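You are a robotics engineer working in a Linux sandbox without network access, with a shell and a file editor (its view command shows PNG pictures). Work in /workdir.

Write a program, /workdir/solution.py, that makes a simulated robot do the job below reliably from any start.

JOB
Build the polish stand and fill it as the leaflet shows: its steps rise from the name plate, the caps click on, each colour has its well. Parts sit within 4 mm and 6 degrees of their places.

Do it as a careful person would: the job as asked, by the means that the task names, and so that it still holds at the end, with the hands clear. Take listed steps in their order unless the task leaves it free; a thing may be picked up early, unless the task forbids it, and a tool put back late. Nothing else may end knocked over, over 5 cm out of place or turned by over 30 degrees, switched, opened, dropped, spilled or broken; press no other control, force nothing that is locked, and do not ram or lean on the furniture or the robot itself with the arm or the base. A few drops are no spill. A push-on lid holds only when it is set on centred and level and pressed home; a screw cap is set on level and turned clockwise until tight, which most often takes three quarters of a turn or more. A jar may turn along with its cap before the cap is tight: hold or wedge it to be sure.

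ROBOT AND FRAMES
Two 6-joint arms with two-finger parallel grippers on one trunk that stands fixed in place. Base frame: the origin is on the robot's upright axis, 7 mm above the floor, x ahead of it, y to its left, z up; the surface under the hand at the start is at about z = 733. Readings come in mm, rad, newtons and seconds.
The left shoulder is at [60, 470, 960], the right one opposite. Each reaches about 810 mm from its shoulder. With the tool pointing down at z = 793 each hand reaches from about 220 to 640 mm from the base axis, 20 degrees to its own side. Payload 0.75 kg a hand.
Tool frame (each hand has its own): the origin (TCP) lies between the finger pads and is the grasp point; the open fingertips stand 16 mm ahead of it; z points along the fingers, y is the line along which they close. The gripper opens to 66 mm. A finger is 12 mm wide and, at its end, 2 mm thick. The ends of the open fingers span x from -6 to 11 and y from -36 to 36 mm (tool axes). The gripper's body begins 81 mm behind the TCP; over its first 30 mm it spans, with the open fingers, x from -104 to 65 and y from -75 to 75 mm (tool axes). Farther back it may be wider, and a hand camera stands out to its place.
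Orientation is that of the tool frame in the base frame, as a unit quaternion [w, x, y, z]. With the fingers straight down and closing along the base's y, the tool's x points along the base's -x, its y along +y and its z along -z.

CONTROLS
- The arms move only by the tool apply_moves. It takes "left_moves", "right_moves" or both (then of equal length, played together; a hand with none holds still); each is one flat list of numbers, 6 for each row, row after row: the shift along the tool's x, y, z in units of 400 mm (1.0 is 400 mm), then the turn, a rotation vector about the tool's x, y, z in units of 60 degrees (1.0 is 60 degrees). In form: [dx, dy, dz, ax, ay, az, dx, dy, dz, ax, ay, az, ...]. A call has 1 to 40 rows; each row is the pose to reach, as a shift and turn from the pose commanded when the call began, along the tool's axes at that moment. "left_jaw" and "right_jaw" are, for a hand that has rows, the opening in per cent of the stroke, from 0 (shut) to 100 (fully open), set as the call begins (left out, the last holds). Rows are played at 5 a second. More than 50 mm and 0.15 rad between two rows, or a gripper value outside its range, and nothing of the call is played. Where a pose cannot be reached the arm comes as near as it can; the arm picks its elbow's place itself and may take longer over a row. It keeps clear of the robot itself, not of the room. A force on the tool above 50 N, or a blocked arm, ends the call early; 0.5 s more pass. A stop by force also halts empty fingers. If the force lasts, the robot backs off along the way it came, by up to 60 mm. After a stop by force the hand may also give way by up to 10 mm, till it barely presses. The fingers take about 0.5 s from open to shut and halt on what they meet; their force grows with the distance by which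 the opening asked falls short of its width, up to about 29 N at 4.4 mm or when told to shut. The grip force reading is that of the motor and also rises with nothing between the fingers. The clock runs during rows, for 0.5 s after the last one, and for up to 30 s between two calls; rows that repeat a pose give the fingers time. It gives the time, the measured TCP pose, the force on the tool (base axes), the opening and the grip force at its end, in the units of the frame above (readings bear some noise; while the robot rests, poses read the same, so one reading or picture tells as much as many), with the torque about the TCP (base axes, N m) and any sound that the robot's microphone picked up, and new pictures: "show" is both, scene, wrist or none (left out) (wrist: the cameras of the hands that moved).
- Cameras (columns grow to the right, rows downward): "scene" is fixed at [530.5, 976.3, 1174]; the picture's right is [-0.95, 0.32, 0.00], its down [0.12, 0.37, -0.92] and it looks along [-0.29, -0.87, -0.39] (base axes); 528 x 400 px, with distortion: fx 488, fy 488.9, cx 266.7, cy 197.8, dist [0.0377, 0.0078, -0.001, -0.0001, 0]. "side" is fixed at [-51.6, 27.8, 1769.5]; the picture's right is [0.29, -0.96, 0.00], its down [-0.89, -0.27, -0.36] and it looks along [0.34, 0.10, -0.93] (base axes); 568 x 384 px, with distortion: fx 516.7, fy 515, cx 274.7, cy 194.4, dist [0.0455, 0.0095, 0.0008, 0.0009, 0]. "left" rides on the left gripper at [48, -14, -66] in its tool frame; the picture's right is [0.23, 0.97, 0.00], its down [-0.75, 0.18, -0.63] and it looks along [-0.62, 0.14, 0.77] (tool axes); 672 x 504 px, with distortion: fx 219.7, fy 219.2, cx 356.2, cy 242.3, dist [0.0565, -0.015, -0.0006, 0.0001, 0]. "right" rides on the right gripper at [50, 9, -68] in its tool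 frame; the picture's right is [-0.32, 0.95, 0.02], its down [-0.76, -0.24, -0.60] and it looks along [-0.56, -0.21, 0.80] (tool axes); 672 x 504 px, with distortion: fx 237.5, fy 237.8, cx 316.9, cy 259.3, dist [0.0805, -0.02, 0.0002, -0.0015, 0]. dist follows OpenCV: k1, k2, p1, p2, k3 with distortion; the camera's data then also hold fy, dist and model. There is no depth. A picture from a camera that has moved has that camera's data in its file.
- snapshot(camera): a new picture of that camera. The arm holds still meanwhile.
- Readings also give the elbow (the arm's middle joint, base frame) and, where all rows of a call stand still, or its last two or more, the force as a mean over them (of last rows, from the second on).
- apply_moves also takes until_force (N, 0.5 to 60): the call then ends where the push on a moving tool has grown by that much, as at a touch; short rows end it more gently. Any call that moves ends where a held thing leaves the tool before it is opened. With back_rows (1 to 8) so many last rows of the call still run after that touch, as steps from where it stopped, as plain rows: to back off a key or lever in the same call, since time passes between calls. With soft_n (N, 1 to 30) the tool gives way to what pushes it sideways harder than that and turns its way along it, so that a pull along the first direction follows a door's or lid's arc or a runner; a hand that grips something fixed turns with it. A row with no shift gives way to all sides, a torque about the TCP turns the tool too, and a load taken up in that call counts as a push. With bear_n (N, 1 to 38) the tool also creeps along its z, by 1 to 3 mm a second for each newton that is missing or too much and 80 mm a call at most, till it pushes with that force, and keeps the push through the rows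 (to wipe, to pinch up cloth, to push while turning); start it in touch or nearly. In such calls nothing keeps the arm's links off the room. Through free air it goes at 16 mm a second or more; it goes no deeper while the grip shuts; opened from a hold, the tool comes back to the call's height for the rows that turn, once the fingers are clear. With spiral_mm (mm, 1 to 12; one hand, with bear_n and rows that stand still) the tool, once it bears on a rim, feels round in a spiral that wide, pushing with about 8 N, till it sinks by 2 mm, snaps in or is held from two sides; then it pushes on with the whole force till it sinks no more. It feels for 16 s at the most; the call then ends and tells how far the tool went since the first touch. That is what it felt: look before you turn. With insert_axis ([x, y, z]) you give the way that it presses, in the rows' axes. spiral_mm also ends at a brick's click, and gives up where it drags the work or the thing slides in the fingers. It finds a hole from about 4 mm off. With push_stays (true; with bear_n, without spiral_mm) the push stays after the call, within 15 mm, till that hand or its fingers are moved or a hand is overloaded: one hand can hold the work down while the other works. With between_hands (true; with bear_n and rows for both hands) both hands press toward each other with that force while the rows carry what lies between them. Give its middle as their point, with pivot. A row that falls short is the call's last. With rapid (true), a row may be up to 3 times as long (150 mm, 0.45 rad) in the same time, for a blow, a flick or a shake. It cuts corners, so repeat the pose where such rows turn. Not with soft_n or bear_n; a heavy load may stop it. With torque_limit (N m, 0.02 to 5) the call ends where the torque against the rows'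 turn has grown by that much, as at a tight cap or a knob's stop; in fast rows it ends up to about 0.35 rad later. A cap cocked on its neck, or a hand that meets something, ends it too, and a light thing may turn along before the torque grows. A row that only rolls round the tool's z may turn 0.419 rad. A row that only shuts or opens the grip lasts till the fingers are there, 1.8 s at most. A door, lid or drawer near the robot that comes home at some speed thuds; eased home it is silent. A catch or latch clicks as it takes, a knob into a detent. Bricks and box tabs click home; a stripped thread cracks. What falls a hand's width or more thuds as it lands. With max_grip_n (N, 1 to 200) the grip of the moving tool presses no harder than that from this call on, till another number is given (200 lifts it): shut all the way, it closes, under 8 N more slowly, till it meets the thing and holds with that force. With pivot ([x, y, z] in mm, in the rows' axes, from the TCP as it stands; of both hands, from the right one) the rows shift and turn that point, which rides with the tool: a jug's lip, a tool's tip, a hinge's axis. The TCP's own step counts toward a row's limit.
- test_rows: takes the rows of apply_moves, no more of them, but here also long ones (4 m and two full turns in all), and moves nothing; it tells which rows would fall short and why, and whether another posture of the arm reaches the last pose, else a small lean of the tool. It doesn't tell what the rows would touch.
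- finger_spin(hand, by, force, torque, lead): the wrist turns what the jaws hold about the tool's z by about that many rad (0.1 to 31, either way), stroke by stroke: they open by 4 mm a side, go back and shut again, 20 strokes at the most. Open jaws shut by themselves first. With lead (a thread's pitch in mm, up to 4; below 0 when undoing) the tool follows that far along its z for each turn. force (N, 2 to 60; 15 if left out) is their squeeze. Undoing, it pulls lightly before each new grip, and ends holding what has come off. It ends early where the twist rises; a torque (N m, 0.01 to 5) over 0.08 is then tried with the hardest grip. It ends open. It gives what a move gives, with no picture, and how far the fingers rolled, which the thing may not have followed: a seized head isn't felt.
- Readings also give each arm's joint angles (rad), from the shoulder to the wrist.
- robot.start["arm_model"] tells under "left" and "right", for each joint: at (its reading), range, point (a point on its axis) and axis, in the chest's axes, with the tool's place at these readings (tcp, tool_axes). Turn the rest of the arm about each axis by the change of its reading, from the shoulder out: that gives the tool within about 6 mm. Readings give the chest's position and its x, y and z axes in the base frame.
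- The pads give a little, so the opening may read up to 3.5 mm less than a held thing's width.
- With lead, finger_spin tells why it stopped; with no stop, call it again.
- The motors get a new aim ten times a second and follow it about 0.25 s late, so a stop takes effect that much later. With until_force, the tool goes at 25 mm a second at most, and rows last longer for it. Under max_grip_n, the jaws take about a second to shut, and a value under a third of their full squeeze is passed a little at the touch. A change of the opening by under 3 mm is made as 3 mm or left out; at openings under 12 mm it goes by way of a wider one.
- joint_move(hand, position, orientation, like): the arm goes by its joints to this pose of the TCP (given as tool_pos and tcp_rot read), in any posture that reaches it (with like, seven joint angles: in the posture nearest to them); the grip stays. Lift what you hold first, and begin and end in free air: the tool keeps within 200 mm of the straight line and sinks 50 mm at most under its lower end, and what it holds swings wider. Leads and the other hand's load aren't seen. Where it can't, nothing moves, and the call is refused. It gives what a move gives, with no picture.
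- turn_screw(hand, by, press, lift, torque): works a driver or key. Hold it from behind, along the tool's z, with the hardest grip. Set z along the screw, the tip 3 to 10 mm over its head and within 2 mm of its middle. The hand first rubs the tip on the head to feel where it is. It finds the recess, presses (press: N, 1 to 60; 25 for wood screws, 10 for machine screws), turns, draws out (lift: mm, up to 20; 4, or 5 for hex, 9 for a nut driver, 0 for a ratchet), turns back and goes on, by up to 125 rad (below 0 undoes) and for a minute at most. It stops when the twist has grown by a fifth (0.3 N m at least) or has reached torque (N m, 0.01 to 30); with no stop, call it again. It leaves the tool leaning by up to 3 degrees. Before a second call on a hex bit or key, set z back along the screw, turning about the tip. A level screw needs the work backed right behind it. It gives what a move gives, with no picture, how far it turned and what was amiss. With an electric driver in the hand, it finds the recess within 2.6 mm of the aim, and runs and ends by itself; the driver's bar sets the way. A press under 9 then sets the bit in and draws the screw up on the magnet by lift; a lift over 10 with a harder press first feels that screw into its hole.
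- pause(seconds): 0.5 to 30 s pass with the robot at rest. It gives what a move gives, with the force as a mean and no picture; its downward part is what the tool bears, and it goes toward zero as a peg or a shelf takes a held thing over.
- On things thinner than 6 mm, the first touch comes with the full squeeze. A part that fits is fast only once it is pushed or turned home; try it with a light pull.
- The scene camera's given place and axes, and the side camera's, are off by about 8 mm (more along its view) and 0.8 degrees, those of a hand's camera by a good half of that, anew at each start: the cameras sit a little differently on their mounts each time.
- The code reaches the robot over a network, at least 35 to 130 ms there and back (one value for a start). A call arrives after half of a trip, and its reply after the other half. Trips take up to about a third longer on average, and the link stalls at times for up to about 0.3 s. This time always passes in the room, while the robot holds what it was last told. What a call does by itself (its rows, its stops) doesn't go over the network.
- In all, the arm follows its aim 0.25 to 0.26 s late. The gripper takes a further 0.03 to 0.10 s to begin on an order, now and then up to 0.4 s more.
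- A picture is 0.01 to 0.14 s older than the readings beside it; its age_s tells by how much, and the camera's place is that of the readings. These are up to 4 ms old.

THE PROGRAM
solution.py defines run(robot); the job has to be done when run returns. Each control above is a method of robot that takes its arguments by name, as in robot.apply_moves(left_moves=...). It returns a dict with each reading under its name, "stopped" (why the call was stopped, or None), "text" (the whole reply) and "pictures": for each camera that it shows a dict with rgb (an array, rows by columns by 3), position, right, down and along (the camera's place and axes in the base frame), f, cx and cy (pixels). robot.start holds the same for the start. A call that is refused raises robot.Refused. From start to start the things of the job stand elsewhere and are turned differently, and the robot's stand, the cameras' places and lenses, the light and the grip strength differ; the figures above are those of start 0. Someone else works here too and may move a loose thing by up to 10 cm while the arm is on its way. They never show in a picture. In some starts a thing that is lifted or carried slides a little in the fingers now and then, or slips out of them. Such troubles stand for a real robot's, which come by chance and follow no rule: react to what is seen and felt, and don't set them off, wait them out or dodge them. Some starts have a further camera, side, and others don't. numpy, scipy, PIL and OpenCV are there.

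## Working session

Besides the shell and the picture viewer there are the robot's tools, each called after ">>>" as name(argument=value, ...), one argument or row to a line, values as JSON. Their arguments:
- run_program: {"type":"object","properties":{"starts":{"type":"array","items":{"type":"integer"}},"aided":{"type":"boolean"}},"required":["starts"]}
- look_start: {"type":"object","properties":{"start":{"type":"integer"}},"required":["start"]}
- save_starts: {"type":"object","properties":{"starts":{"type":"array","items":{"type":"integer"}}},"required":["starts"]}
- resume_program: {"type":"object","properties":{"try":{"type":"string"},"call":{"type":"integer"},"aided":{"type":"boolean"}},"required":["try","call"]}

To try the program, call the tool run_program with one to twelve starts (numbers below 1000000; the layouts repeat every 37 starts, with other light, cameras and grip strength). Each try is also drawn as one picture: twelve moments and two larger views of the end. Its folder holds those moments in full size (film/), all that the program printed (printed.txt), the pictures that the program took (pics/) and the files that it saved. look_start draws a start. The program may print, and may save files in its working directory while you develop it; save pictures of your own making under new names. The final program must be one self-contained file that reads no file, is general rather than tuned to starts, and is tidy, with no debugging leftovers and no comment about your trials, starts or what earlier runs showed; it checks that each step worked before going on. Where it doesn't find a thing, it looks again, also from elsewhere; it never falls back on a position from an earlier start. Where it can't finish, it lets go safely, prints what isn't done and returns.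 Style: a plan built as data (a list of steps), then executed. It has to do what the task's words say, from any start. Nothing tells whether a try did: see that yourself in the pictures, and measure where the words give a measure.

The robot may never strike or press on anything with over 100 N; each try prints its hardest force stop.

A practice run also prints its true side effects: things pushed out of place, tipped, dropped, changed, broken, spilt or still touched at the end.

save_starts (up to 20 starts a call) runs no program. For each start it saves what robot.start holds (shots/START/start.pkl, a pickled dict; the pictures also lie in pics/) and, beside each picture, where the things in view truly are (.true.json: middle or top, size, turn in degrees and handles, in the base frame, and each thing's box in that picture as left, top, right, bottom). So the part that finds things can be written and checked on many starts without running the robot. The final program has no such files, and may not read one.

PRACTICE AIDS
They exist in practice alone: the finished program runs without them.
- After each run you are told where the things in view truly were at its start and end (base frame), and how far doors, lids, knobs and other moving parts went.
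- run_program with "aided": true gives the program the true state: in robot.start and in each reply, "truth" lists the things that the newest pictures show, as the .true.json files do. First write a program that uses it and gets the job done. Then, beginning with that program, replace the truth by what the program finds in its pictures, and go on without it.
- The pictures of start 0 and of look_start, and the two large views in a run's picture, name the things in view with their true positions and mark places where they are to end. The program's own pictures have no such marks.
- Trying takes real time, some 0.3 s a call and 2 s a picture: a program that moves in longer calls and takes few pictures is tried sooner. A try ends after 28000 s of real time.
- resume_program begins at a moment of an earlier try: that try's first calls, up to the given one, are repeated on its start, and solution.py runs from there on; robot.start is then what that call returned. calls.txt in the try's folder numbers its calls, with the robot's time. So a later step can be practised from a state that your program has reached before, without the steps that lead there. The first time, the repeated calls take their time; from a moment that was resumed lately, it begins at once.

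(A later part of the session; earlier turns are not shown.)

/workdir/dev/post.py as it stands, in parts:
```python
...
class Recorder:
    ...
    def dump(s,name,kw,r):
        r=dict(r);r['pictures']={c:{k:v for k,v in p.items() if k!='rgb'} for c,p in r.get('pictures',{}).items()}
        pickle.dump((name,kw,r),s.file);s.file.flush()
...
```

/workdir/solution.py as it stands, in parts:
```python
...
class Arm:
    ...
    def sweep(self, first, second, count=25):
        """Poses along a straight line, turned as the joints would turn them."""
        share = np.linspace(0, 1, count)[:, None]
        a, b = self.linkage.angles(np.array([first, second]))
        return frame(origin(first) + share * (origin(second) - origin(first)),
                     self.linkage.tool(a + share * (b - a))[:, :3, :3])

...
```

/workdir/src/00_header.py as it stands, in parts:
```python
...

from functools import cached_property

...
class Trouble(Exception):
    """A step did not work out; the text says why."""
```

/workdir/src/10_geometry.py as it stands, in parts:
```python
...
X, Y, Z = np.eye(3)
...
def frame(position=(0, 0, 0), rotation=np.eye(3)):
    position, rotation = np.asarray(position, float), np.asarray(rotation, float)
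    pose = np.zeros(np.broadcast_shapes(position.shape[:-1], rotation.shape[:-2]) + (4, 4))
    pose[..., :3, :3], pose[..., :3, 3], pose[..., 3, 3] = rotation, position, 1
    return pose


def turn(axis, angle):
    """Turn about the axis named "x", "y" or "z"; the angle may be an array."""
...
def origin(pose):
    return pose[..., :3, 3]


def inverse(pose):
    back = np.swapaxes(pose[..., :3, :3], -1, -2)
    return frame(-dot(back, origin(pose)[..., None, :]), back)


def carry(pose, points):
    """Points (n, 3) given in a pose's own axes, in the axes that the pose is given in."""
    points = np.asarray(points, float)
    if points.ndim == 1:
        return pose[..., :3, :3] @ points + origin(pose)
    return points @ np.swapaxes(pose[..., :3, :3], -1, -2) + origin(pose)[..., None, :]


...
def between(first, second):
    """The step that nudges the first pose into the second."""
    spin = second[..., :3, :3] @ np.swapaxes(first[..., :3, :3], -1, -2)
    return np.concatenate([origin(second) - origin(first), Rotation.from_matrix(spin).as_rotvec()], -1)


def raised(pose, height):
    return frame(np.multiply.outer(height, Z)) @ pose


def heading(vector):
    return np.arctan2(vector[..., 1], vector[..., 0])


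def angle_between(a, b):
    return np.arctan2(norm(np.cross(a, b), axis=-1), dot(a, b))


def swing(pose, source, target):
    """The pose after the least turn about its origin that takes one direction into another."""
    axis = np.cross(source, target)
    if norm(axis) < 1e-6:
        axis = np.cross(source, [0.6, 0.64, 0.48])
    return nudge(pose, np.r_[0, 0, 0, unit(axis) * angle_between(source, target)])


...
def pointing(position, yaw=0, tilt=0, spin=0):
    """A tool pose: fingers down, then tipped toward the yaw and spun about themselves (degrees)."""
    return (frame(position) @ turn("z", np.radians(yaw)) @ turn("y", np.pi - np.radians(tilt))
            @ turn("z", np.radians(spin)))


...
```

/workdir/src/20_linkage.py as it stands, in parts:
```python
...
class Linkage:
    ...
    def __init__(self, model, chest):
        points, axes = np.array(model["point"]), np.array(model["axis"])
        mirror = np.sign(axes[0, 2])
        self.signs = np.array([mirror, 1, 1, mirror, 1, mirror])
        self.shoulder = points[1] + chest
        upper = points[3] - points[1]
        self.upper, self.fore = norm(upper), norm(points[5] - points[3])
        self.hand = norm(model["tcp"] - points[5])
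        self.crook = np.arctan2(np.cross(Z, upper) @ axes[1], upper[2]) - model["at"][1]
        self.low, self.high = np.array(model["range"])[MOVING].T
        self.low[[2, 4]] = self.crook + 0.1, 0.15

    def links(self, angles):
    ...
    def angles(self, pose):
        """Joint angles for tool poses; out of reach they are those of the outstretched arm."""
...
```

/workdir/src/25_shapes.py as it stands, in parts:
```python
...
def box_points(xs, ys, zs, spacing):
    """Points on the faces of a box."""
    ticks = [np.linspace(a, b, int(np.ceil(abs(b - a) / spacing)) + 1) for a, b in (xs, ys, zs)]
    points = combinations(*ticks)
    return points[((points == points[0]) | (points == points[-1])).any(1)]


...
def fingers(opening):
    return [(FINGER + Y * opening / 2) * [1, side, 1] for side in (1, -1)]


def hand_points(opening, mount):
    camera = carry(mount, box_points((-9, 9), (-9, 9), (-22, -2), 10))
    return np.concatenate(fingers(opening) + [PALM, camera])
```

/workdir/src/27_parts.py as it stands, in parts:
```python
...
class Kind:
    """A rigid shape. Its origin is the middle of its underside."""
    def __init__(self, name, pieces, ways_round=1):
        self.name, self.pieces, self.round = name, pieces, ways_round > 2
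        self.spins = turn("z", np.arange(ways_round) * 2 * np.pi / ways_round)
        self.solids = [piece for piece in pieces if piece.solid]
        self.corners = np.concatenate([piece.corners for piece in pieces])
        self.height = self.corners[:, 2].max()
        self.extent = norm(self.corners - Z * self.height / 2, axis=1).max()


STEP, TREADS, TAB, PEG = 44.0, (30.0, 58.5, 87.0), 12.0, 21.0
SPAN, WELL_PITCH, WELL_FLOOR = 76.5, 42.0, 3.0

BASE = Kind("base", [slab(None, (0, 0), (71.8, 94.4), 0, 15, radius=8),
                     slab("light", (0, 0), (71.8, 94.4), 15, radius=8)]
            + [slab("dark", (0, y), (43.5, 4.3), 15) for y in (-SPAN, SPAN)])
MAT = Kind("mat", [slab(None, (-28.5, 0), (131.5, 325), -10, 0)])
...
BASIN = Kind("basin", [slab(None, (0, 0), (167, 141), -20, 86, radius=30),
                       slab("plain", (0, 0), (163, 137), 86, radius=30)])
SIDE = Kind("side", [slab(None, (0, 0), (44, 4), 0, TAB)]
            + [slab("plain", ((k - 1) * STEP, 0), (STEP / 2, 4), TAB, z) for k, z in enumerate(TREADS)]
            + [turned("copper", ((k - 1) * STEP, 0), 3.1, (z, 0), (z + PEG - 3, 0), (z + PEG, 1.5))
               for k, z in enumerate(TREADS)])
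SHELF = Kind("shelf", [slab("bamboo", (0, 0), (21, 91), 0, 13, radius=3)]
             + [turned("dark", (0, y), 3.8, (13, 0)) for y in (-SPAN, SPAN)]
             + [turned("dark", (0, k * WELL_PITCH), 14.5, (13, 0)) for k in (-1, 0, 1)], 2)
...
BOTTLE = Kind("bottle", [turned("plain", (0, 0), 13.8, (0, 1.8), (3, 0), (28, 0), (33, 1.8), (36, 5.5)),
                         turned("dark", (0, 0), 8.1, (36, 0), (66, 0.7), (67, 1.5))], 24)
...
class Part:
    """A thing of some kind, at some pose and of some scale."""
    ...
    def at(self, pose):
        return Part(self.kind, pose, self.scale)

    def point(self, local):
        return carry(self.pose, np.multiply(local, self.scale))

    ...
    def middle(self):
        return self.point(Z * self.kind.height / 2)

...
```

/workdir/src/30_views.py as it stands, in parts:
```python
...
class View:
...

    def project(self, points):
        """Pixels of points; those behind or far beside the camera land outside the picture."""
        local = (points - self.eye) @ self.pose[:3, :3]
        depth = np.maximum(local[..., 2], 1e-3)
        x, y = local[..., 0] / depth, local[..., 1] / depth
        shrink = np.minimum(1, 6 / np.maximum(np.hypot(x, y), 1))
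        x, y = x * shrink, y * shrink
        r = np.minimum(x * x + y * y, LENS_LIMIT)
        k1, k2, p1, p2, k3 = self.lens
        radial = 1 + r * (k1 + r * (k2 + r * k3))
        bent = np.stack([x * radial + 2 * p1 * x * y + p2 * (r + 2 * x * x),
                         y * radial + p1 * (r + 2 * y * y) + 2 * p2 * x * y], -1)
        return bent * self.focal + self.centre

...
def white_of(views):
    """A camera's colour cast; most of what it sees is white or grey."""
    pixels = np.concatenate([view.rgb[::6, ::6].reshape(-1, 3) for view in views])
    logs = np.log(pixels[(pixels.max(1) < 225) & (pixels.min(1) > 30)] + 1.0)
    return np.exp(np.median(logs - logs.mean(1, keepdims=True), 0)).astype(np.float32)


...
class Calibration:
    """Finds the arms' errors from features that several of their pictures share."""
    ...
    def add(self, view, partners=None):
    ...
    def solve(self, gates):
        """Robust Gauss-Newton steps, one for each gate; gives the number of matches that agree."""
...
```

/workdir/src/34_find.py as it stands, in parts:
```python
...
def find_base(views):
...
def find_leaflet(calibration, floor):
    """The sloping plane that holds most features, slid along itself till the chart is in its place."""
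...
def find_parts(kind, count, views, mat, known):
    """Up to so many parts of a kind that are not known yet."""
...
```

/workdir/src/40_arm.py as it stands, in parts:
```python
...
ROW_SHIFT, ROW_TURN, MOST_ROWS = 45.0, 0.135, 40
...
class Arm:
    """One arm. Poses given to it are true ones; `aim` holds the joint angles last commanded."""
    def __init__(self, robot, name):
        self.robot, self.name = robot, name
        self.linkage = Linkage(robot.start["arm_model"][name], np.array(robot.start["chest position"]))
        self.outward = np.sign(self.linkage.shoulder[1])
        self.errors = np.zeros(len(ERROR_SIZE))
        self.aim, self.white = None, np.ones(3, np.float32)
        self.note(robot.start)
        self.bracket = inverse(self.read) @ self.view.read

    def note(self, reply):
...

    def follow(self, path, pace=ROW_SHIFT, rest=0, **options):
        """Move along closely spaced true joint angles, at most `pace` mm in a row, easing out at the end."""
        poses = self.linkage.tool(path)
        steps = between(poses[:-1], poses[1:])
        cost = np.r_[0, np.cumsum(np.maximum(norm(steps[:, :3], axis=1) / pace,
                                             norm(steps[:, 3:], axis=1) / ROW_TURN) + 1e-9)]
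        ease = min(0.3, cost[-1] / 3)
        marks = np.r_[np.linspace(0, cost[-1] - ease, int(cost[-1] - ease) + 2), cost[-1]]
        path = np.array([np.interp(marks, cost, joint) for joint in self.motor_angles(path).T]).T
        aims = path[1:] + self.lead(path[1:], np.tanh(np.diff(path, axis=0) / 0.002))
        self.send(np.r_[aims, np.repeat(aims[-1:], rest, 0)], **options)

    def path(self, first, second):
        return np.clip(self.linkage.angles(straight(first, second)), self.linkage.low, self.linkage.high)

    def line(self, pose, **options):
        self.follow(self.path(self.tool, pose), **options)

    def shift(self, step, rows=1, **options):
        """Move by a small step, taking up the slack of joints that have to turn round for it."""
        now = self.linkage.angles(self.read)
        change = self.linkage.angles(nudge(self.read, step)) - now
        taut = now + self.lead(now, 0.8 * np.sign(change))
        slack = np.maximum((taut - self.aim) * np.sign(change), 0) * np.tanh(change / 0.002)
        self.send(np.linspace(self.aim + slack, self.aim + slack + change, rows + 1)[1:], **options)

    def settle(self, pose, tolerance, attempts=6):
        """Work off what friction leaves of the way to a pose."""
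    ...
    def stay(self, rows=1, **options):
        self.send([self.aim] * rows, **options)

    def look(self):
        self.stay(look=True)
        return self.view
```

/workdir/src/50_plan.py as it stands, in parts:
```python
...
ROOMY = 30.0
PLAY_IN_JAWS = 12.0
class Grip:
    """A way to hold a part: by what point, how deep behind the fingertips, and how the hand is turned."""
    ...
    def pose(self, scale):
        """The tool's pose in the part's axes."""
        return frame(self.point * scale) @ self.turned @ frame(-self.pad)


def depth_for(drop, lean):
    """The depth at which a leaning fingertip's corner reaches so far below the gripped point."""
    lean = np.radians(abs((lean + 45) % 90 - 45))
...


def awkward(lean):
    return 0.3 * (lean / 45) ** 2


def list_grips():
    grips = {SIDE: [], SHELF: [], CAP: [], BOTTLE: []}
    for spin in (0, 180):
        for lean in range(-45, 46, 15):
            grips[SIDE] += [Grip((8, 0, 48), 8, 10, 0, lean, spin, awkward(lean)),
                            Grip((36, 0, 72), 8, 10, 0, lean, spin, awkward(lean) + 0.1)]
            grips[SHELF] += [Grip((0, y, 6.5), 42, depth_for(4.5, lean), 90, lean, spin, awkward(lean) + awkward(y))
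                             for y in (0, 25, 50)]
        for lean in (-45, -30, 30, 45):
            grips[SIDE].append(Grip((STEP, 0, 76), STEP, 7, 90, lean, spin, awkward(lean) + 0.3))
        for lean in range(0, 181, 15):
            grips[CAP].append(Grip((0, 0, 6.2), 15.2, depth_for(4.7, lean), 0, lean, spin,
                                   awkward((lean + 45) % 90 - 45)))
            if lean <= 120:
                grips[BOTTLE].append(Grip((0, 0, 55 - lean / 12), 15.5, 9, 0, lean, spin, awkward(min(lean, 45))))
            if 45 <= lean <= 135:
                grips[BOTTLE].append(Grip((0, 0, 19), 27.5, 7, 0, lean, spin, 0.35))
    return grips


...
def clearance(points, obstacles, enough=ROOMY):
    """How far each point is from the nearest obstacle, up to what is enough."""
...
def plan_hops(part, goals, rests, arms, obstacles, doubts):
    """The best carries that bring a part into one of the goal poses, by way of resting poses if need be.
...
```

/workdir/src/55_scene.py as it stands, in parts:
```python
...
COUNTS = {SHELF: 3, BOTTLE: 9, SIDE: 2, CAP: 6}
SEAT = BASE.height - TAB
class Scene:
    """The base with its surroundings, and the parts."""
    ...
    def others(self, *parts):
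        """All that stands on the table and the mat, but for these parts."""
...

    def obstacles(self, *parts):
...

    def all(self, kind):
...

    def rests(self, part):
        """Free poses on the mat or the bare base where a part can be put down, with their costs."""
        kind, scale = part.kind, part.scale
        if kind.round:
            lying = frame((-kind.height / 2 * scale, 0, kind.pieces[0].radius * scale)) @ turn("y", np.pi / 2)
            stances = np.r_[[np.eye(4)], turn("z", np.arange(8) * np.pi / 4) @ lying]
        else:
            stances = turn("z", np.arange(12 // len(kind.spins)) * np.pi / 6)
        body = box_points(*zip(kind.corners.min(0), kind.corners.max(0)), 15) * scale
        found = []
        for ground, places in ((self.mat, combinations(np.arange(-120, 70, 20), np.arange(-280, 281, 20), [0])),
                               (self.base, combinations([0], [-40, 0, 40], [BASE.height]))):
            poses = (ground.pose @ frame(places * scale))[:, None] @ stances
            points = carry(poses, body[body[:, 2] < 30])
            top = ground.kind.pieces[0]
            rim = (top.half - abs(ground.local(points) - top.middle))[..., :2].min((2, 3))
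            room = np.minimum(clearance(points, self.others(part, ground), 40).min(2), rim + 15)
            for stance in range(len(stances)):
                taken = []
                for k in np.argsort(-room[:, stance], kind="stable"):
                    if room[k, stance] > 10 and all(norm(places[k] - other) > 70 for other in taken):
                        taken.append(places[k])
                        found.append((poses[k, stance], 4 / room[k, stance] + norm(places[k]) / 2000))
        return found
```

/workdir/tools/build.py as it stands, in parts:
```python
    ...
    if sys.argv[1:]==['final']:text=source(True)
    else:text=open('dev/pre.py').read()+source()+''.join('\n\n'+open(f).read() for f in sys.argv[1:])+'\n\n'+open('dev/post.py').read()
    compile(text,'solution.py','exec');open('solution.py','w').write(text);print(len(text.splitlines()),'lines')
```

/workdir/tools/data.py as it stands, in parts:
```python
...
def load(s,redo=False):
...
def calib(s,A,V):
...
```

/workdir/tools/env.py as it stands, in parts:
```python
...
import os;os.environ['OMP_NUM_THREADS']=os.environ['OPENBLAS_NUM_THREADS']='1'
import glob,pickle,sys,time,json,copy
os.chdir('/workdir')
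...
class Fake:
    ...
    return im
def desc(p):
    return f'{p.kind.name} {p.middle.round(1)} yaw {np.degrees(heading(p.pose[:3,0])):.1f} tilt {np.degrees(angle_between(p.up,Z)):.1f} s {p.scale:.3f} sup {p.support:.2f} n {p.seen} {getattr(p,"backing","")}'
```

View /workdir/view/a.png

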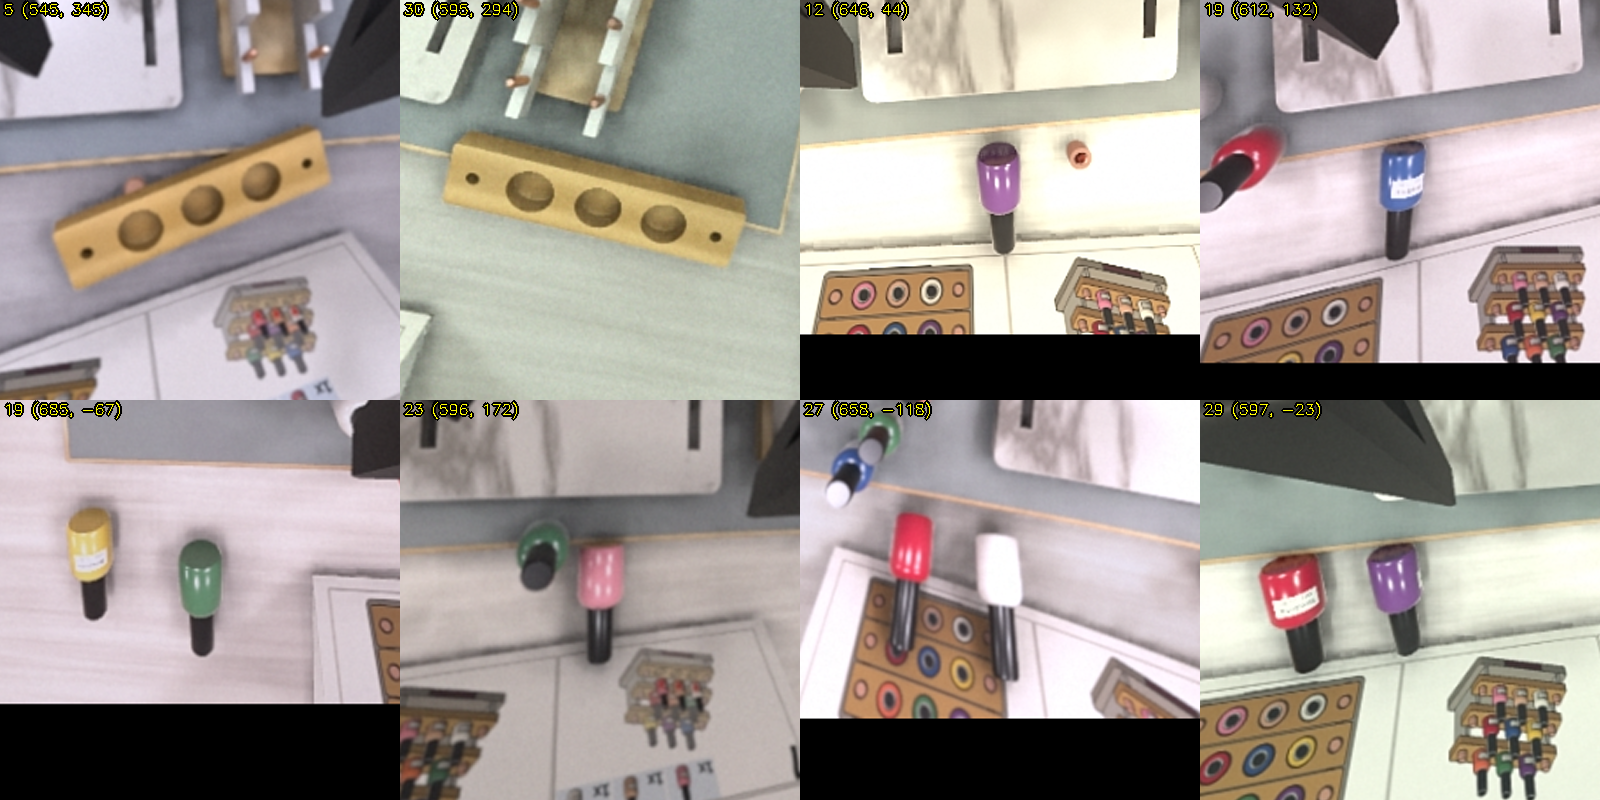

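```bash
cd /workdir && python - <<'E'
p='src/50_plan.py';s=open(p).read()
s=s.replace('''            grips[SHELF] += [Grip((0, y, 6.5), 42, depth_for(4.5, lean), 90, lean, spin, awkward(lean) + awkward(y))
                             for y in (0, 25, 50)]''','''            grips[SHELF] += [Grip((0, y, z), 42, depth_for(4.5, lean), 90, lean, spin,
                                  awkward(lean) + awkward(y) + z / 10 - 0.65) for y in (0, 25, 50) for z in (6.5, 9)]''')
s=s.replace('''                grips[BOTTLE].append(Grip((0, 0, 19), 27.5, 7, 0, lean, spin, 0.35))''','''                grips[BOTTLE] += [Grip((0, 0, 17), 27.5, depth_for(drop, lean), 0, lean, spin, cost)
                                  for drop, cost in ((9, 0.3), (5, 0.5))]''')
open(p,'w').write(s)
p='src/20_linkage.py';s=open(p).read()
s=s.replace("        self.low[[2, 4]] = self.crook + 0.1, 0.15\n","        self.low[2:5], self.high[3] = (self.crook + 0.1, -2.3, 0.15), 2.3\n");open(p,'w').write(s)
p='src/40_arm.py';s=open(p).read()
s=s.replace("        self.aim, self.white = None, np.ones(3, np.float32)\n","        self.aim, self.white = None, np.ones(3, np.float32)\n        self.load = self.held = None\n        self.park = pointing((330, 470 * self.outward, 1060))\n");open(p,'w').write(s)
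E
cat > src/60_worker.py <<'E'
# ---------------------------------------------------------------- handling parts

# Where the left hand looks round from (x, y, z, yaw, tilt, spin); the right one mirrors it.
SURVEY = [(370, 470, 940, 90, 45, 0), (480, 390, 950, -80, -10, 155), (460, 540, 940, -20, 40, 150),
          (260, 200, 970, -90, 25, -100), (420, 150, 960, -130, 40, -115), (270, -80, 950, -95, 10, -90),
          (360, 140, 940, -105, -25, -45), (220, 380, 950, 50, 40, 130), (240, 420, 990, 10, 40, 100),
          (470, -20, 1010, -50, 40, 130), (470, -50, 930, -10, 45, -180), (480, 170, 960, 15, 35, -145),
          (480, 320, 950, 20, 25, -150), (480, 400, 1010, -45, 20, 110), (470, 460, 950, 75, -35, -175),
          (360, 620, 1010, 25, 40, 95), (440, 620, 940, 25, -25, 65), (260, 620, 1010, 120, 5, 135)]
RESTING = (4, 4, 0.8, 0.01, 0.01, 0.08)
STEADY = (1.5, 1.5, 1, 0.004, 0.004, 0.01)
IN_JAWS = (2, 0.4, 2, 0.005, 0.05, 0.01)


class Worker:
    """Both arms, one at work at a time, and the scene that they work in."""

    def __init__(self, robot):
        self.arms = [Arm(robot, name) for name in ("left", "right")]
        self.calibration = Calibration(self.arms)
        self.scene = None

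    def look_round(self):
        for arm in self.arms:
            arm.hold()
            arm.line(raised(arm.tool, arm.park[2, 3] - arm.tool[2, 3]))
            arm.sweep(arm.park)
        for arm in self.arms:
            views = []
            for x, y, z, yaw, tilt, spin in SURVEY * np.array([1, arm.outward] * 3):
                arm.sweep(pointing((x, y, z), yaw, tilt, spin), look=True)
                views.append(arm.view)
                self.calibration.add(arm.view)
            arm.sweep(arm.park)
            arm.white = white_of(views)
        self.calibration.solve([0.08, 0.04, 0.02, 0.01, 0.005, 0.003, 0.002, 0.002, 0.002])

    def take_stock(self):
        views = self.calibration.views
        base = find_base(views)
        base.pose = base.pose @ turn("z", np.pi * (base.pose[0, 0] < 0))
        scene = self.scene = Scene(base, find_leaflet(self.calibration, Part(MAT, base.pose, base.scale).middle[2] - 10))
        scene.fixtures += find_parts(BASIN, 1, views, scene.mat, [base])
        for kind, count in COUNTS.items():
            scene.parts += find_parts(kind, count, views, scene.mat, scene.others())
        for part in scene.others(): print(desc(part))  #dev

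    def travel(self, arm, goal, **options):
        """Go up, across and down to a pose, as low as the things on the table allow."""
        for other in self.arms:
            if other is not arm and goal is not arm.park and norm(origin(other.tool) - origin(other.park)) > 40:
                self.travel(other, other.park)
        body = hand_points(max(arm.opening, options.get("opening", 0)), arm.mount)[::2]
        if arm.load:
            body = np.r_[body, arm.load.at(arm.held).point(arm.load.kind.box)]
        start, ways = arm.tool, []
        for height in max(start[2, 3], goal[2, 3]) + np.array([0, 30, 60, 100, 150, 200]):
            up = arm.path(start, raised(start, height - start[2, 3]))
            down = arm.path(raised(goal, height - goal[2, 3]), goal)
            across = np.linspace(up[-1], down[0], 40)
            room = clearance(carry(arm.linkage.tool(across), body), self.scene.obstacles(arm.load)).min()
            ways.append((room - height / 30, np.r_[up, across, down]))
            if room >= ROOMY:
                break
        arm.follow(max(ways, key=lambda way: way[0])[1], **options)

    def refit(self, part, views, play, reaches=(4, 2)):
        """Bring a part's pose up to date; tells whether the part is there."""
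        found = fit(part, views, play, reaches, others=self.scene.others(part))
        print("    refit", part.kind.name, between(part.pose, found.pose) * [1, 1, 1, 57.3, 57.3, 57.3], "%.2f" % found.support, found.seen)  #dev
        if found.support > 0.4:
            part.pose = found.pose
        return found.support > 0.4

    def refit_load(self, arm, views):
        """See how the part sits in the fingers."""
        part, tool = arm.load, views[-1].tool
        part.pose = tool @ arm.held
        found = fit(part, [view.moved(tool) for view in views], IN_JAWS, (3, 1.5), tool @ frame((4, 0, 8)))
        print("    load", between(arm.held, inverse(tool) @ found.pose) * [1, 1, 1, 57.3, 57.3, 57.3], "%.2f" % found.support, found.seen)  #dev
        part.pose, arm.held = found.pose, inverse(tool) @ found.pose

    def take(self, arm, part, grip):
        hold, width = grip.pose(part.scale), grip.width * part.scale
        rise = part.point(part.kind.corners)[:, 2].max() - part.point(grip.point)[2] + 30
        self.travel(arm, raised(part.pose @ hold, rise), opening=width + PLAY_IN_JAWS, look=True)
        views = [arm.view]
        if not self.refit(part, views, RESTING, (6, 2)):
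            raise Trouble(f"the {part.kind.name} is not where it was")
        arm.line(raised(part.pose @ hold, 5), pace=12, look=True)
        self.refit(part, views + [arm.view], RESTING)
        arm.settle(part.pose @ hold, 1.2)
        arm.stay(3, opening=0)
        print("    closed", arm.opening, between(part.pose @ hold, arm.tool) * [1, 1, 1, 57.3, 57.3, 57.3])  #dev
        if abs(arm.opening + 1.5 - width) > 4:
            raise Trouble(f"the fingers missed the {part.kind.name}")
        held = inverse(arm.tool) @ part.pose @ frame(grip.point * part.scale)
        held = swing(held, held[:3, :3] @ hold[:3, 1], Y)
        held[1, 3] = 0
        arm.load, arm.held = part, held @ frame(-grip.point * part.scale)
        arm.line(raised(arm.tool, 30), pace=8)
E
python - <<'E'
p='/workdir/src/40_arm.py';s=open(p).read()
s=s.replace('''    def shift(''','''    def sweep(self, pose, **options):
        """Move along a straight line, turning the hand as the joints would turn it."""
        start = self.tool
        turned = self.linkage.tool(np.linspace(*self.linkage.angles(np.array([start, pose])), 25))
        self.follow(self.linkage.angles(frame(np.linspace(origin(start), origin(pose), 25), turned[:, :3, :3])),
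                    **options)

    def shift(''')
s=s.replace("def follow(self, path, pace=ROW_SHIFT, rest=0, **options):","def follow(self, path, pace=ROW_SHIFT, **options):").replace("np.r_[aims, np.repeat(aims[-1:], rest, 0)]","np.r_[aims, aims[-1:]]")
open(p,'w').write(s)
p='/workdir/src/30_views.py';s=open(p).read()
s=s.replace('''    def project(''','''    def moved(self, tool):
        """The view as if it had been taken with the tool in another pose: what is held looks the same."""
        view = copy(self)
        view.pose = tool @ inverse(self.tool) @ self.pose
        view.classes, view.tool, view.eye = self.classes, tool, origin(view.pose)
        return view

    def project(''');open(p,'w').write(s)
p='/workdir/src/00_header.py';s=open(p).read().replace("from functools","from copy import copy\nfrom functools");open(p,'w').write(s)
p='/workdir/src/27_parts.py';s=open(p).read()
s=s.replace("        self.height = self.corners[:, 2].max()\n","        self.box = box_points(*zip(self.corners.min(0), self.corners.max(0)), 15) if len(pieces) > 1 or self.round else None\n        self.height = self.corners[:, 2].max()\n")
s=s.replace("        self.box = box_points(*zip(self.corners.min(0), self.corners.max(0)), 15) if len(pieces) > 1 or self.round else None\n","")
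s=s.replace("""axis=1).max()


STEP""","""axis=1).max()

    @cached_property
    def box(self):
        return box_points(*zip(self.corners.min(0), self.corners.max(0)), 15)


STEP""");open(p,'w').write(s)
p='/workdir/src/55_scene.py';s=open(p).read().replace("box_points(*zip(kind.corners.min(0), kind.corners.max(0)), 15) * scale","kind.box * scale");open(p,'w').write(s)
p='/workdir/tools/env.py';s=open(p).read().replace("json,copy","json");a=s.index("def desc(");s=s[:a]+"exec(open('dev/common.py').read())\n";open(p,'w').write(s)
open('/workdir/dev/common.py','w').write('''def desc(p):
    return f'{p.kind.name} {p.middle.round(1)} yaw {np.degrees(heading(p.pose[:3,0])):.1f} tilt {np.degrees(angle_between(p.up,Z)):.1f} s {p.scale:.3f} sup {p.support:.2f} n {p.seen}'
DEG=np.array([1,1,1,57.3,57.3,57.3])
def dump_state(obj,file):
    G=globals();names={id(v):k for k,v in G.items() if isinstance(v,Kind) or(isinstance(v,type) and v.__module__==Kind.__module__ and k[0].isupper())}
    class P(pickle.Pickler):
        def persistent_id(s,o):
            if type(o).__name__ in('Recorder','Fake'):return 'robot'
            if isinstance(o,np.ndarray) and o.dtype==np.uint8 and o.ndim==3 and o.shape[2]==3:return cv2.imencode('.png',o)[1].tobytes()
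            return names.get(id(o))
    with open(file,'wb') as f:P(f).dump(obj)
def load_state(file,robot=None):
    class U(pickle.Unpickler):
        def persistent_load(s,k):return cv2.imdecode(np.frombuffer(k,np.uint8),1) if isinstance(k,bytes) else robot if k=='robot' else globals()[k]
    return U(open(file,'rb')).load()
''')
p='/workdir/tools/build.py';s=open(p).read().replace("+'\\n\\n'+open('dev/post.py').read()","+'\\n\\n'+open('dev/common.py').read()+open('dev/post.py').read()");open(p,'w').write(s)
E
cat > exp/e_side.py <<'E'
def log(a,tag,T):
    P=a.tool@a.held;print('  ',a.robot.n,tag,'off',between(np.eye(4),inverse(T)@P)*DEG,'F',a.force,'open',a.opening,[l for l in a.text.splitlines() if 'ound' in l or 'lick' in l or 'spiral' in l or 'touch' in l])
def run(robot):
    w=Worker(robot);w.look_round();w.take_stock();dump_state(w,f'state_{robot.n}.pkl');S=w.scene;b=S.base
    L=S.all(SIDE)
    for y in(-SPAN,SPAN):
        p=min(L,key=lambda p:p.middle[1]);L.remove(p);loc=frame(np.array([0,y,SEAT])*b.scale)
        for _ in range(3):
            h=plan_hops(p,[(b.pose@loc,0)],S.rests(p),w.arms,S.obstacles(p),lambda a,t:0)[0];a=h.arm
            print(robot.n,'HOP',a.name,h.grip.point,h.grip.turned[:3,2],origin(h.end),h.last)
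            p.pose=h.start;w.take(a,p,h.grip);V=[a.look()];T=h.end
            w.travel(a,raised(T,35)@inverse(a.held),look=True);V.append(a.view);w.refit_load(a,V)
            if h.last:w.refit(b,V[1:],STEADY);T=b.pose@loc
            a.line(raised(T,18 if h.last else 6)@inverse(a.held),pace=8,look=True);V.append(a.view);w.refit_load(a,V)
            if h.last:w.refit(b,V[1:],STEADY);T=b.pose@loc
            a.settle(raised(T,13.5 if h.last else 1.5)@inverse(a.held),.7);log(a,'above',T)
            for k in range(6 if h.last else 1):
                a.shift([0,0,-3,0,0,0]);log(a,'down',T)
                if k==1 and (a.tool@a.held)[2,3]-T[2,3]>10:
                    a.look()
                    a.stay(3,bear_n=8,spiral_mm=4,insert_axis=(-Z@a.read[:3,:3]).tolist());log(a,'spiral',T);print(a.text);a.hold();log(a,'held',T);break
            if h.last:
                for k in range(3):a.shift([0,0,-4,0,0,0]);log(a,'press',T)
            a.stay(2,opening=h.grip.width+10,look=True);log(a,'open',T);p.pose=T;a.load=None
            a.line(raised(a.tool,70),pace=15,look=True);w.refit(p,[a.view],RESTING)
            if h.last:break
    dump_state(w,f'state_{robot.n}.pkl')
E
python tools/build.py exp/e_side.py && ./py - <<'E'
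from t_plan import *
A,V,C=load(1);w=Worker(Fake(C));w.arms=A;w.calibration=calib(1,A,V);w.take_stock();dump_state(w,'/tmp/s.pkl');w2=load_state('/tmp/s.pkl');print(w2.scene.all(SIDE),os.path.getsize('/tmp/s.pkl'))
E
df -h . | tail -1
```

```text
1463 lines
base [506.3 127.2 758. ] yaw 6.9 tilt 0.5 s 1.003 sup 0.86 n 1430
rack [506.3 127.2 756.5] yaw 6.9 tilt 0.5 s 1.003 sup 0.00 n 0
leaflet [750.4  46.  876.6] yaw -82.7 tilt 60.0 s 1.000 sup 0.93 n 835
platform [  0.    0.  418.5] yaw 0.0 tilt 0.0 s 1.000 sup 0.00 n 0
basin [631.6 702.5 780.9] yaw 6.5 tilt 0.0 s 0.947 sup 0.68 n 572
shelf [ 397.4 -113.2  757. ] yaw 5.0 tilt 0.6 s 1.003 sup 0.87 n 1019
shelf [345.  120.8 756.6] yaw 12.5 tilt 19.0 s 1.003 sup 0.84 n 1101
shelf [317.1 411.3 757.2] yaw 83.9 tilt 0.5 s 1.003 sup 0.80 n 1169
bottle [623.9 -22.7 784.1] yaw -4.0 tilt 0.1 s 1.003 sup 0.84 n 441
bottle [605.7 106.6 783.7] yaw 1.6 tilt 0.1 s 1.003 sup 0.81 n 380
bottle [614.7 -84.6 783.7] yaw -2.2 tilt 0.2 s 1.003 sup 0.82 n 403
bottle [ 509.  -234.   774.1] yaw -2.3 tilt 0.4 s 1.003 sup 0.92 n 254
bottle [509.1 -51.9 783.9] yaw -4.1 tilt 0.1 s 1.003 sup 0.82 n 364
bottle [439.5 -29.7 783.7] yaw -3.1 tilt 0.4 s 1.003 sup 0.81 n 343
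bottle [464.7 -82.3 783.7] yaw 4.1 tilt 0.1 s 1.003 sup 0.83 n 291
bottle [ 442.6 -234.1  774. ] yaw 0.6 tilt 0.2 s 1.003 sup 0.84 n 299
bottle [ 584.9 -261.8  753.7] yaw 165.6 tilt 92.5 s 1.003 sup 0.86 n 264
side [484.2 310.  803.9] yaw -173.2 tilt 0.4 s 1.003 sup 0.70 n 866
side [492.9 245.7 803.5] yaw -175.9 tilt 1.1 s 1.003 sup 0.66 n 722
cap [524.2 496.5 746.9] yaw -0.9 tilt 0.1 s 1.003 sup 0.83 n 112
cap [584.7 248.7 756.2] yaw -1.2 tilt 0.0 s 1.003 sup 0.82 n 110
cap [560.7 437.8 756.3] yaw -4.2 tilt 0.3 s 1.003 sup 0.80 n 118
cap [572.9 327.2 756.7] yaw -11.7 tilt 0.2 s 1.003 sup 0.80 n 95
cap [507.  406.9 756.6] yaw 3.3 tilt 0.1 s 1.003 sup 0.75 n 117
cap [498.2 354.5 756.6] yaw 3.1 tilt 1.2 s 1.003 sup 0.74 n 94
[<env.Part object at 0x7f2853678250>, <env.Part object at 0x7f28536782d0>] 31354462
/dev/vda        252G  2.4G   79G   3% /
```

>>> run_program(
  starts=[0,2,3,6],
)

```text
start 0: the program ran to its end; ended at 155 s after 63 calls; force stops 0; side effects: ps side1 is still touched; picture: runs/012_start0/film.png
truly, at the start (base frame, mm): stepped side middle [349.0, 341.0, 797.0], turned 90.0 degrees; stepped side middle [350.0, 295.0, 797.0], turned 90.0 degrees; bamboo shelf middle [217.0, 368.0, 750.0], turned -88.0 degrees; gel polish bottle middle [309.0, 18.0, 776.0], turned 141.0 degrees; gel polish bottle middle [280.0, -31.0, 776.0], turned 91.0 degrees; gel polish bottle middle [433.0, -57.0, 776.0], turned -52.0 degrees; bamboo shelf middle [232.0, 142.0, 750.0], turned 93.0 degrees; gel polish bottle middle [451.0, -231.0, 747.0], turned -178.0 degrees; gel polish bottle middle [373.0, -146.0, 776.0], turned 99.0 degrees; gel polish bottle middle [307.0, -138.0, 776.0], turned 28.0 degrees; bamboo shelf middle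 [229.0, -65.0, 750.0], turned 89.0 degrees; gel polish bottle middle [449.0, 25.0, 776.0], turned 80.0 degrees; gel polish bottle middle [379.0, 14.0, 776.0], turned -2.0 degrees; gel polish bottle middle [337.0, -31.0, 776.0], turned 145.0 degrees; peg cap middle [417.0, 541.0, 740.0], turned -80.0 degrees; peg cap middle [470.0, 418.0, 740.0], turned -35.0 degrees
truly, at the end (base frame, mm): stepped side middle [349.0, 341.0, 797.0], turned 90.0 degrees; stepped side middle [348.0, 82.0, 800.0], turned -89.0 degrees; bamboo shelf middle [217.0, 368.0, 750.0], turned -88.0 degrees; gel polish bottle middle [309.0, 18.0, 776.0], turned 141.0 degrees; gel polish bottle middle [280.0, -31.0, 776.0], turned 91.0 degrees; gel polish bottle middle [433.0, -57.0, 776.0], turned -52.0 degrees; bamboo shelf middle [232.0, 142.0, 750.0], turned 93.0 degrees; gel polish bottle middle [451.0, -231.0, 747.0], turned -178.0 degrees; gel polish bottle middle [373.0, -146.0, 776.0], turned 99.0 degrees; gel polish bottle middle [307.0, -138.0, 776.0], turned 28.0 degrees; bamboo shelf middle [229.0, -65.0, 750.0], turned 89.0 degrees; gel polish bottle middle [449.0, 25.0, 776.0], turned 80.0 degrees; gel polish bottle middle [379.0, 14.0, 776.0], turned -2.0 degrees; gel polish bottle middle [337.0, -31.0, 776.0], turned 145.0 degrees; peg cap middle [417.0, 541.0, 740.0], turned -80.0 degrees; peg cap middle [470.0, 418.0, 740.0], turned -35.0 degrees
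CRASH ^^^^^^^^^^^^^
  File "solution.py", line 1052, in send
    raise Trouble(f"the {self.name} arm was stopped: {reply['stopped']}")
<run_path>.Trouble: the left arm was stopped: stopped in row 3 (left hand): it sank and bears again, or is held from two sides; the commanded pose is now the measured one

start 2: the program ran to its end; ended at 196 s after 81 calls; force stops 0; side effects: ps side1 is still touched; picture: runs/012_start2/film.png
truly, at the start (base frame, mm): stepped side middle [506.0, 138.0, 805.0], turned 85.0 degrees; stepped side middle [502.0, 91.0, 805.0], turned 85.0 degrees; bamboo shelf middle [417.0, 265.0, 756.0], turned 172.0 degrees; gel polish bottle middle [582.0, -157.0, 783.0], turned 144.0 degrees; gel polish bottle middle [393.0, -184.0, 783.0], turned -95.0 degrees; gel polish bottle middle [404.0, -324.0, 783.0], turned -50.0 degrees; bamboo shelf middle [371.0, -51.0, 756.0], turned 83.0 degrees; gel polish bottle middle [298.0, -424.0, 752.0], turned -3.0 degrees; gel polish bottle middle [517.0, -263.0, 783.0], turned -116.0 degrees; gel polish bottle middle [409.0, -236.0, 783.0], turned -86.0 degrees; bamboo shelf middle [333.0, -253.0, 756.0], turned -94.0 degrees; gel polish bottle middle [506.0, -186.0, 783.0], turned -159.0 degrees; gel polish bottle middle [570.0, -198.0, 783.0], turned -4.0 degrees; gel polish bottle middle [443.0, -401.0, 774.0], turned -28.0 degrees; peg cap middle [393.0, 208.0, 755.0], turned -174.0 degrees; peg cap middle [589.0, -35.0, 755.0], turned -30.0 degrees
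truly, at the end (base frame, mm): stepped side middle [506.0, 138.0, 805.0], turned 85.0 degrees; stepped side middle [477.0, -132.0, 808.0], turned -97.0 degrees; bamboo shelf middle [417.0, 265.0, 756.0], turned 172.0 degrees; gel polish bottle middle [582.0, -157.0, 783.0], turned 144.0 degrees; gel polish bottle middle [393.0, -184.0, 783.0], turned -95.0 degrees; gel polish bottle middle [404.0, -324.0, 783.0], turned -50.0 degrees; bamboo shelf middle [371.0, -51.0, 756.0], turned 83.0 degrees; gel polish bottle middle [298.0, -424.0, 752.0], turned -3.0 degrees; gel polish bottle middle [517.0, -263.0, 783.0], turned -116.0 degrees; gel polish bottle middle [409.0, -236.0, 783.0], turned -86.0 degrees; bamboo shelf middle [333.0, -253.0, 756.0], turned -94.0 degrees; gel polish bottle middle [506.0, -186.0, 783.0], turned -159.0 degrees; gel polish bottle middle [570.0, -198.0, 783.0], turned -4.0 degrees; gel polish bottle middle [443.0, -401.0, 774.0], turned -28.0 degrees; peg cap middle [393.0, 208.0, 755.0], turned -174.0 degrees; peg cap middle [589.0, -35.0, 755.0], turned -30.0 degrees
CRASH ^^^^^^^^^^^
  File "solution.py", line 1052, in send
    raise Trouble(f"the {self.name} arm was stopped: {reply['stopped']}")
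<run_path>.Trouble: the right arm was stopped: stopped in row 3 (right hand): it sank and bears again, or is held from two sides; the commanded pose is now the measured one

start 3: the program ran to its end; ended at 155 s after 63 calls; force stops 0; side effects: ps side1 is still touched; picture: runs/012_start3/film.png
truly, at the start (base frame, mm): stepped side middle [418.0, 223.0, 810.0], turned 92.0 degrees; stepped side middle [419.0, 177.0, 810.0], turned 92.0 degrees; bamboo shelf middle [298.0, 240.0, 762.0], turned 84.0 degrees; gel polish bottle middle [455.0, -178.0, 789.0], turned 124.0 degrees; gel polish bottle middle [460.0, -138.0, 789.0], turned -150.0 degrees; gel polish bottle middle [547.0, -102.0, 779.0], turned 126.0 degrees; bamboo shelf middle [295.0, 36.0, 762.0], turned 91.0 degrees; gel polish bottle middle [339.0, -303.0, 779.0], turned -111.0 degrees; gel polish bottle middle [384.0, -91.0, 789.0], turned 132.0 degrees; gel polish bottle middle [508.0, 112.0, 789.0], turned -165.0 degrees; bamboo shelf middle [296.0, -177.0, 762.0], turned 92.0 degrees; gel polish bottle middle [411.0, -247.0, 789.0], turned -41.0 degrees; gel polish bottle middle [446.0, -305.0, 779.0], turned 11.0 degrees; gel polish bottle middle [347.0, -192.0, 789.0], turned 71.0 degrees; peg cap middle [529.0, 347.0, 752.0], turned -105.0 degrees; peg cap middle [393.0, 424.0, 752.0], turned 12.0 degrees
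truly, at the end (base frame, mm): stepped side middle [418.0, 223.0, 810.0], turned 92.0 degrees; stepped side middle [424.0, -36.0, 814.0], turned -88.0 degrees; bamboo shelf middle [298.0, 240.0, 762.0], turned 84.0 degrees; gel polish bottle middle [455.0, -178.0, 789.0], turned 124.0 degrees; gel polish bottle middle [460.0, -138.0, 789.0], turned -150.0 degrees; gel polish bottle middle [547.0, -102.0, 779.0], turned 126.0 degrees; bamboo shelf middle [295.0, 36.0, 762.0], turned 91.0 degrees; gel polish bottle middle [339.0, -303.0, 779.0], turned -111.0 degrees; gel polish bottle middle [384.0, -91.0, 789.0], turned 132.0 degrees; gel polish bottle middle [508.0, 112.0, 789.0], turned -165.0 degrees; bamboo shelf middle [296.0, -177.0, 762.0], turned 92.0 degrees; gel polish bottle middle [411.0, -247.0, 789.0], turned -41.0 degrees; gel polish bottle middle [446.0, -305.0, 779.0], turned 11.0 degrees; gel polish bottle middle [347.0, -192.0, 789.0], turned 71.0 degrees; peg cap middle [529.0, 347.0, 752.0], turned -105.0 degrees; peg cap middle [393.0, 424.0, 752.0], turned 12.0 degrees
CRASH ^^^^^^^^^^^^^
  File "solution.py", line 1052, in send
    raise Trouble(f"the {self.name} arm was stopped: {reply['stopped']}")
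<run_path>.Trouble: the left arm was stopped: stopped in row 3 (left hand): it sank and bears again, or is held from two sides; the commanded pose is now the measured one

start 6: the program ran to its end; ended at 193 s after 89 calls; force stops 0; side effects: the hand isn't clear of ps side0; picture: runs/012_start6/film.png
truly, at the start (base frame, mm): stepped side middle [422.0, 342.0, 794.0], turned 89.0 degrees; stepped side middle [421.0, 298.0, 794.0], turned 89.0 degrees; bamboo shelf middle [271.0, 408.0, 748.0], turned 135.0 degrees; gel polish bottle middle [344.0, 25.0, 774.0], turned 178.0 degrees; gel polish bottle middle [364.0, -199.0, 764.0], turned -23.0 degrees; gel polish bottle middle [349.0, -29.0, 774.0], turned 109.0 degrees; bamboo shelf middle [295.0, 154.0, 748.0], turned 84.0 degrees; gel polish bottle middle [477.0, -143.0, 774.0], turned 44.0 degrees; gel polish bottle middle [434.0, -89.0, 774.0], turned 31.0 degrees; gel polish bottle middle [391.0, -30.0, 774.0], turned 73.0 degrees; bamboo shelf middle [288.0, -57.0, 748.0], turned 87.0 degrees; gel polish bottle middle [534.0, -14.0, 764.0], turned 25.0 degrees; gel polish bottle middle [426.0, 2.0, 774.0], turned -45.0 degrees; gel polish bottle middle [476.0, -72.0, 774.0], turned 101.0 degrees; peg cap middle [338.0, 441.0, 747.0], turned 106.0 degrees; peg cap middle [520.0, 512.0, 738.0], turned 44.0 degrees
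truly, at the end (base frame, mm): stepped side middle [421.0, 238.0, 797.0], turned -91.0 degrees; stepped side middle [419.0, 89.0, 797.0], turned -91.0 degrees; bamboo shelf middle [271.0, 408.0, 748.0], turned 135.0 degrees; gel polish bottle middle [344.0, 24.0, 774.0], turned 178.0 degrees; gel polish bottle middle [364.0, -199.0, 764.0], turned -23.0 degrees; gel polish bottle middle [349.0, -29.0, 774.0], turned 109.0 degrees; bamboo shelf middle [295.0, 154.0, 748.0], turned 84.0 degrees; gel polish bottle middle [477.0, -143.0, 774.0], turned 44.0 degrees; gel polish bottle middle [435.0, -90.0, 774.0], turned 31.0 degrees; gel polish bottle middle [391.0, -30.0, 774.0], turned 73.0 degrees; bamboo shelf middle [288.0, -57.0, 748.0], turned 87.0 degrees; gel polish bottle middle [534.0, -14.0, 764.0], turned 25.0 degrees; gel polish bottle middle [426.0, 2.0, 774.0], turned -45.0 degrees; gel polish bottle middle [476.0, -73.0, 774.0], turned 101.0 degrees; peg cap middle [338.0, 441.0, 747.0], turned 106.0 degrees; peg cap middle [520.0, 512.0, 738.0], turned 44.0 degrees
```

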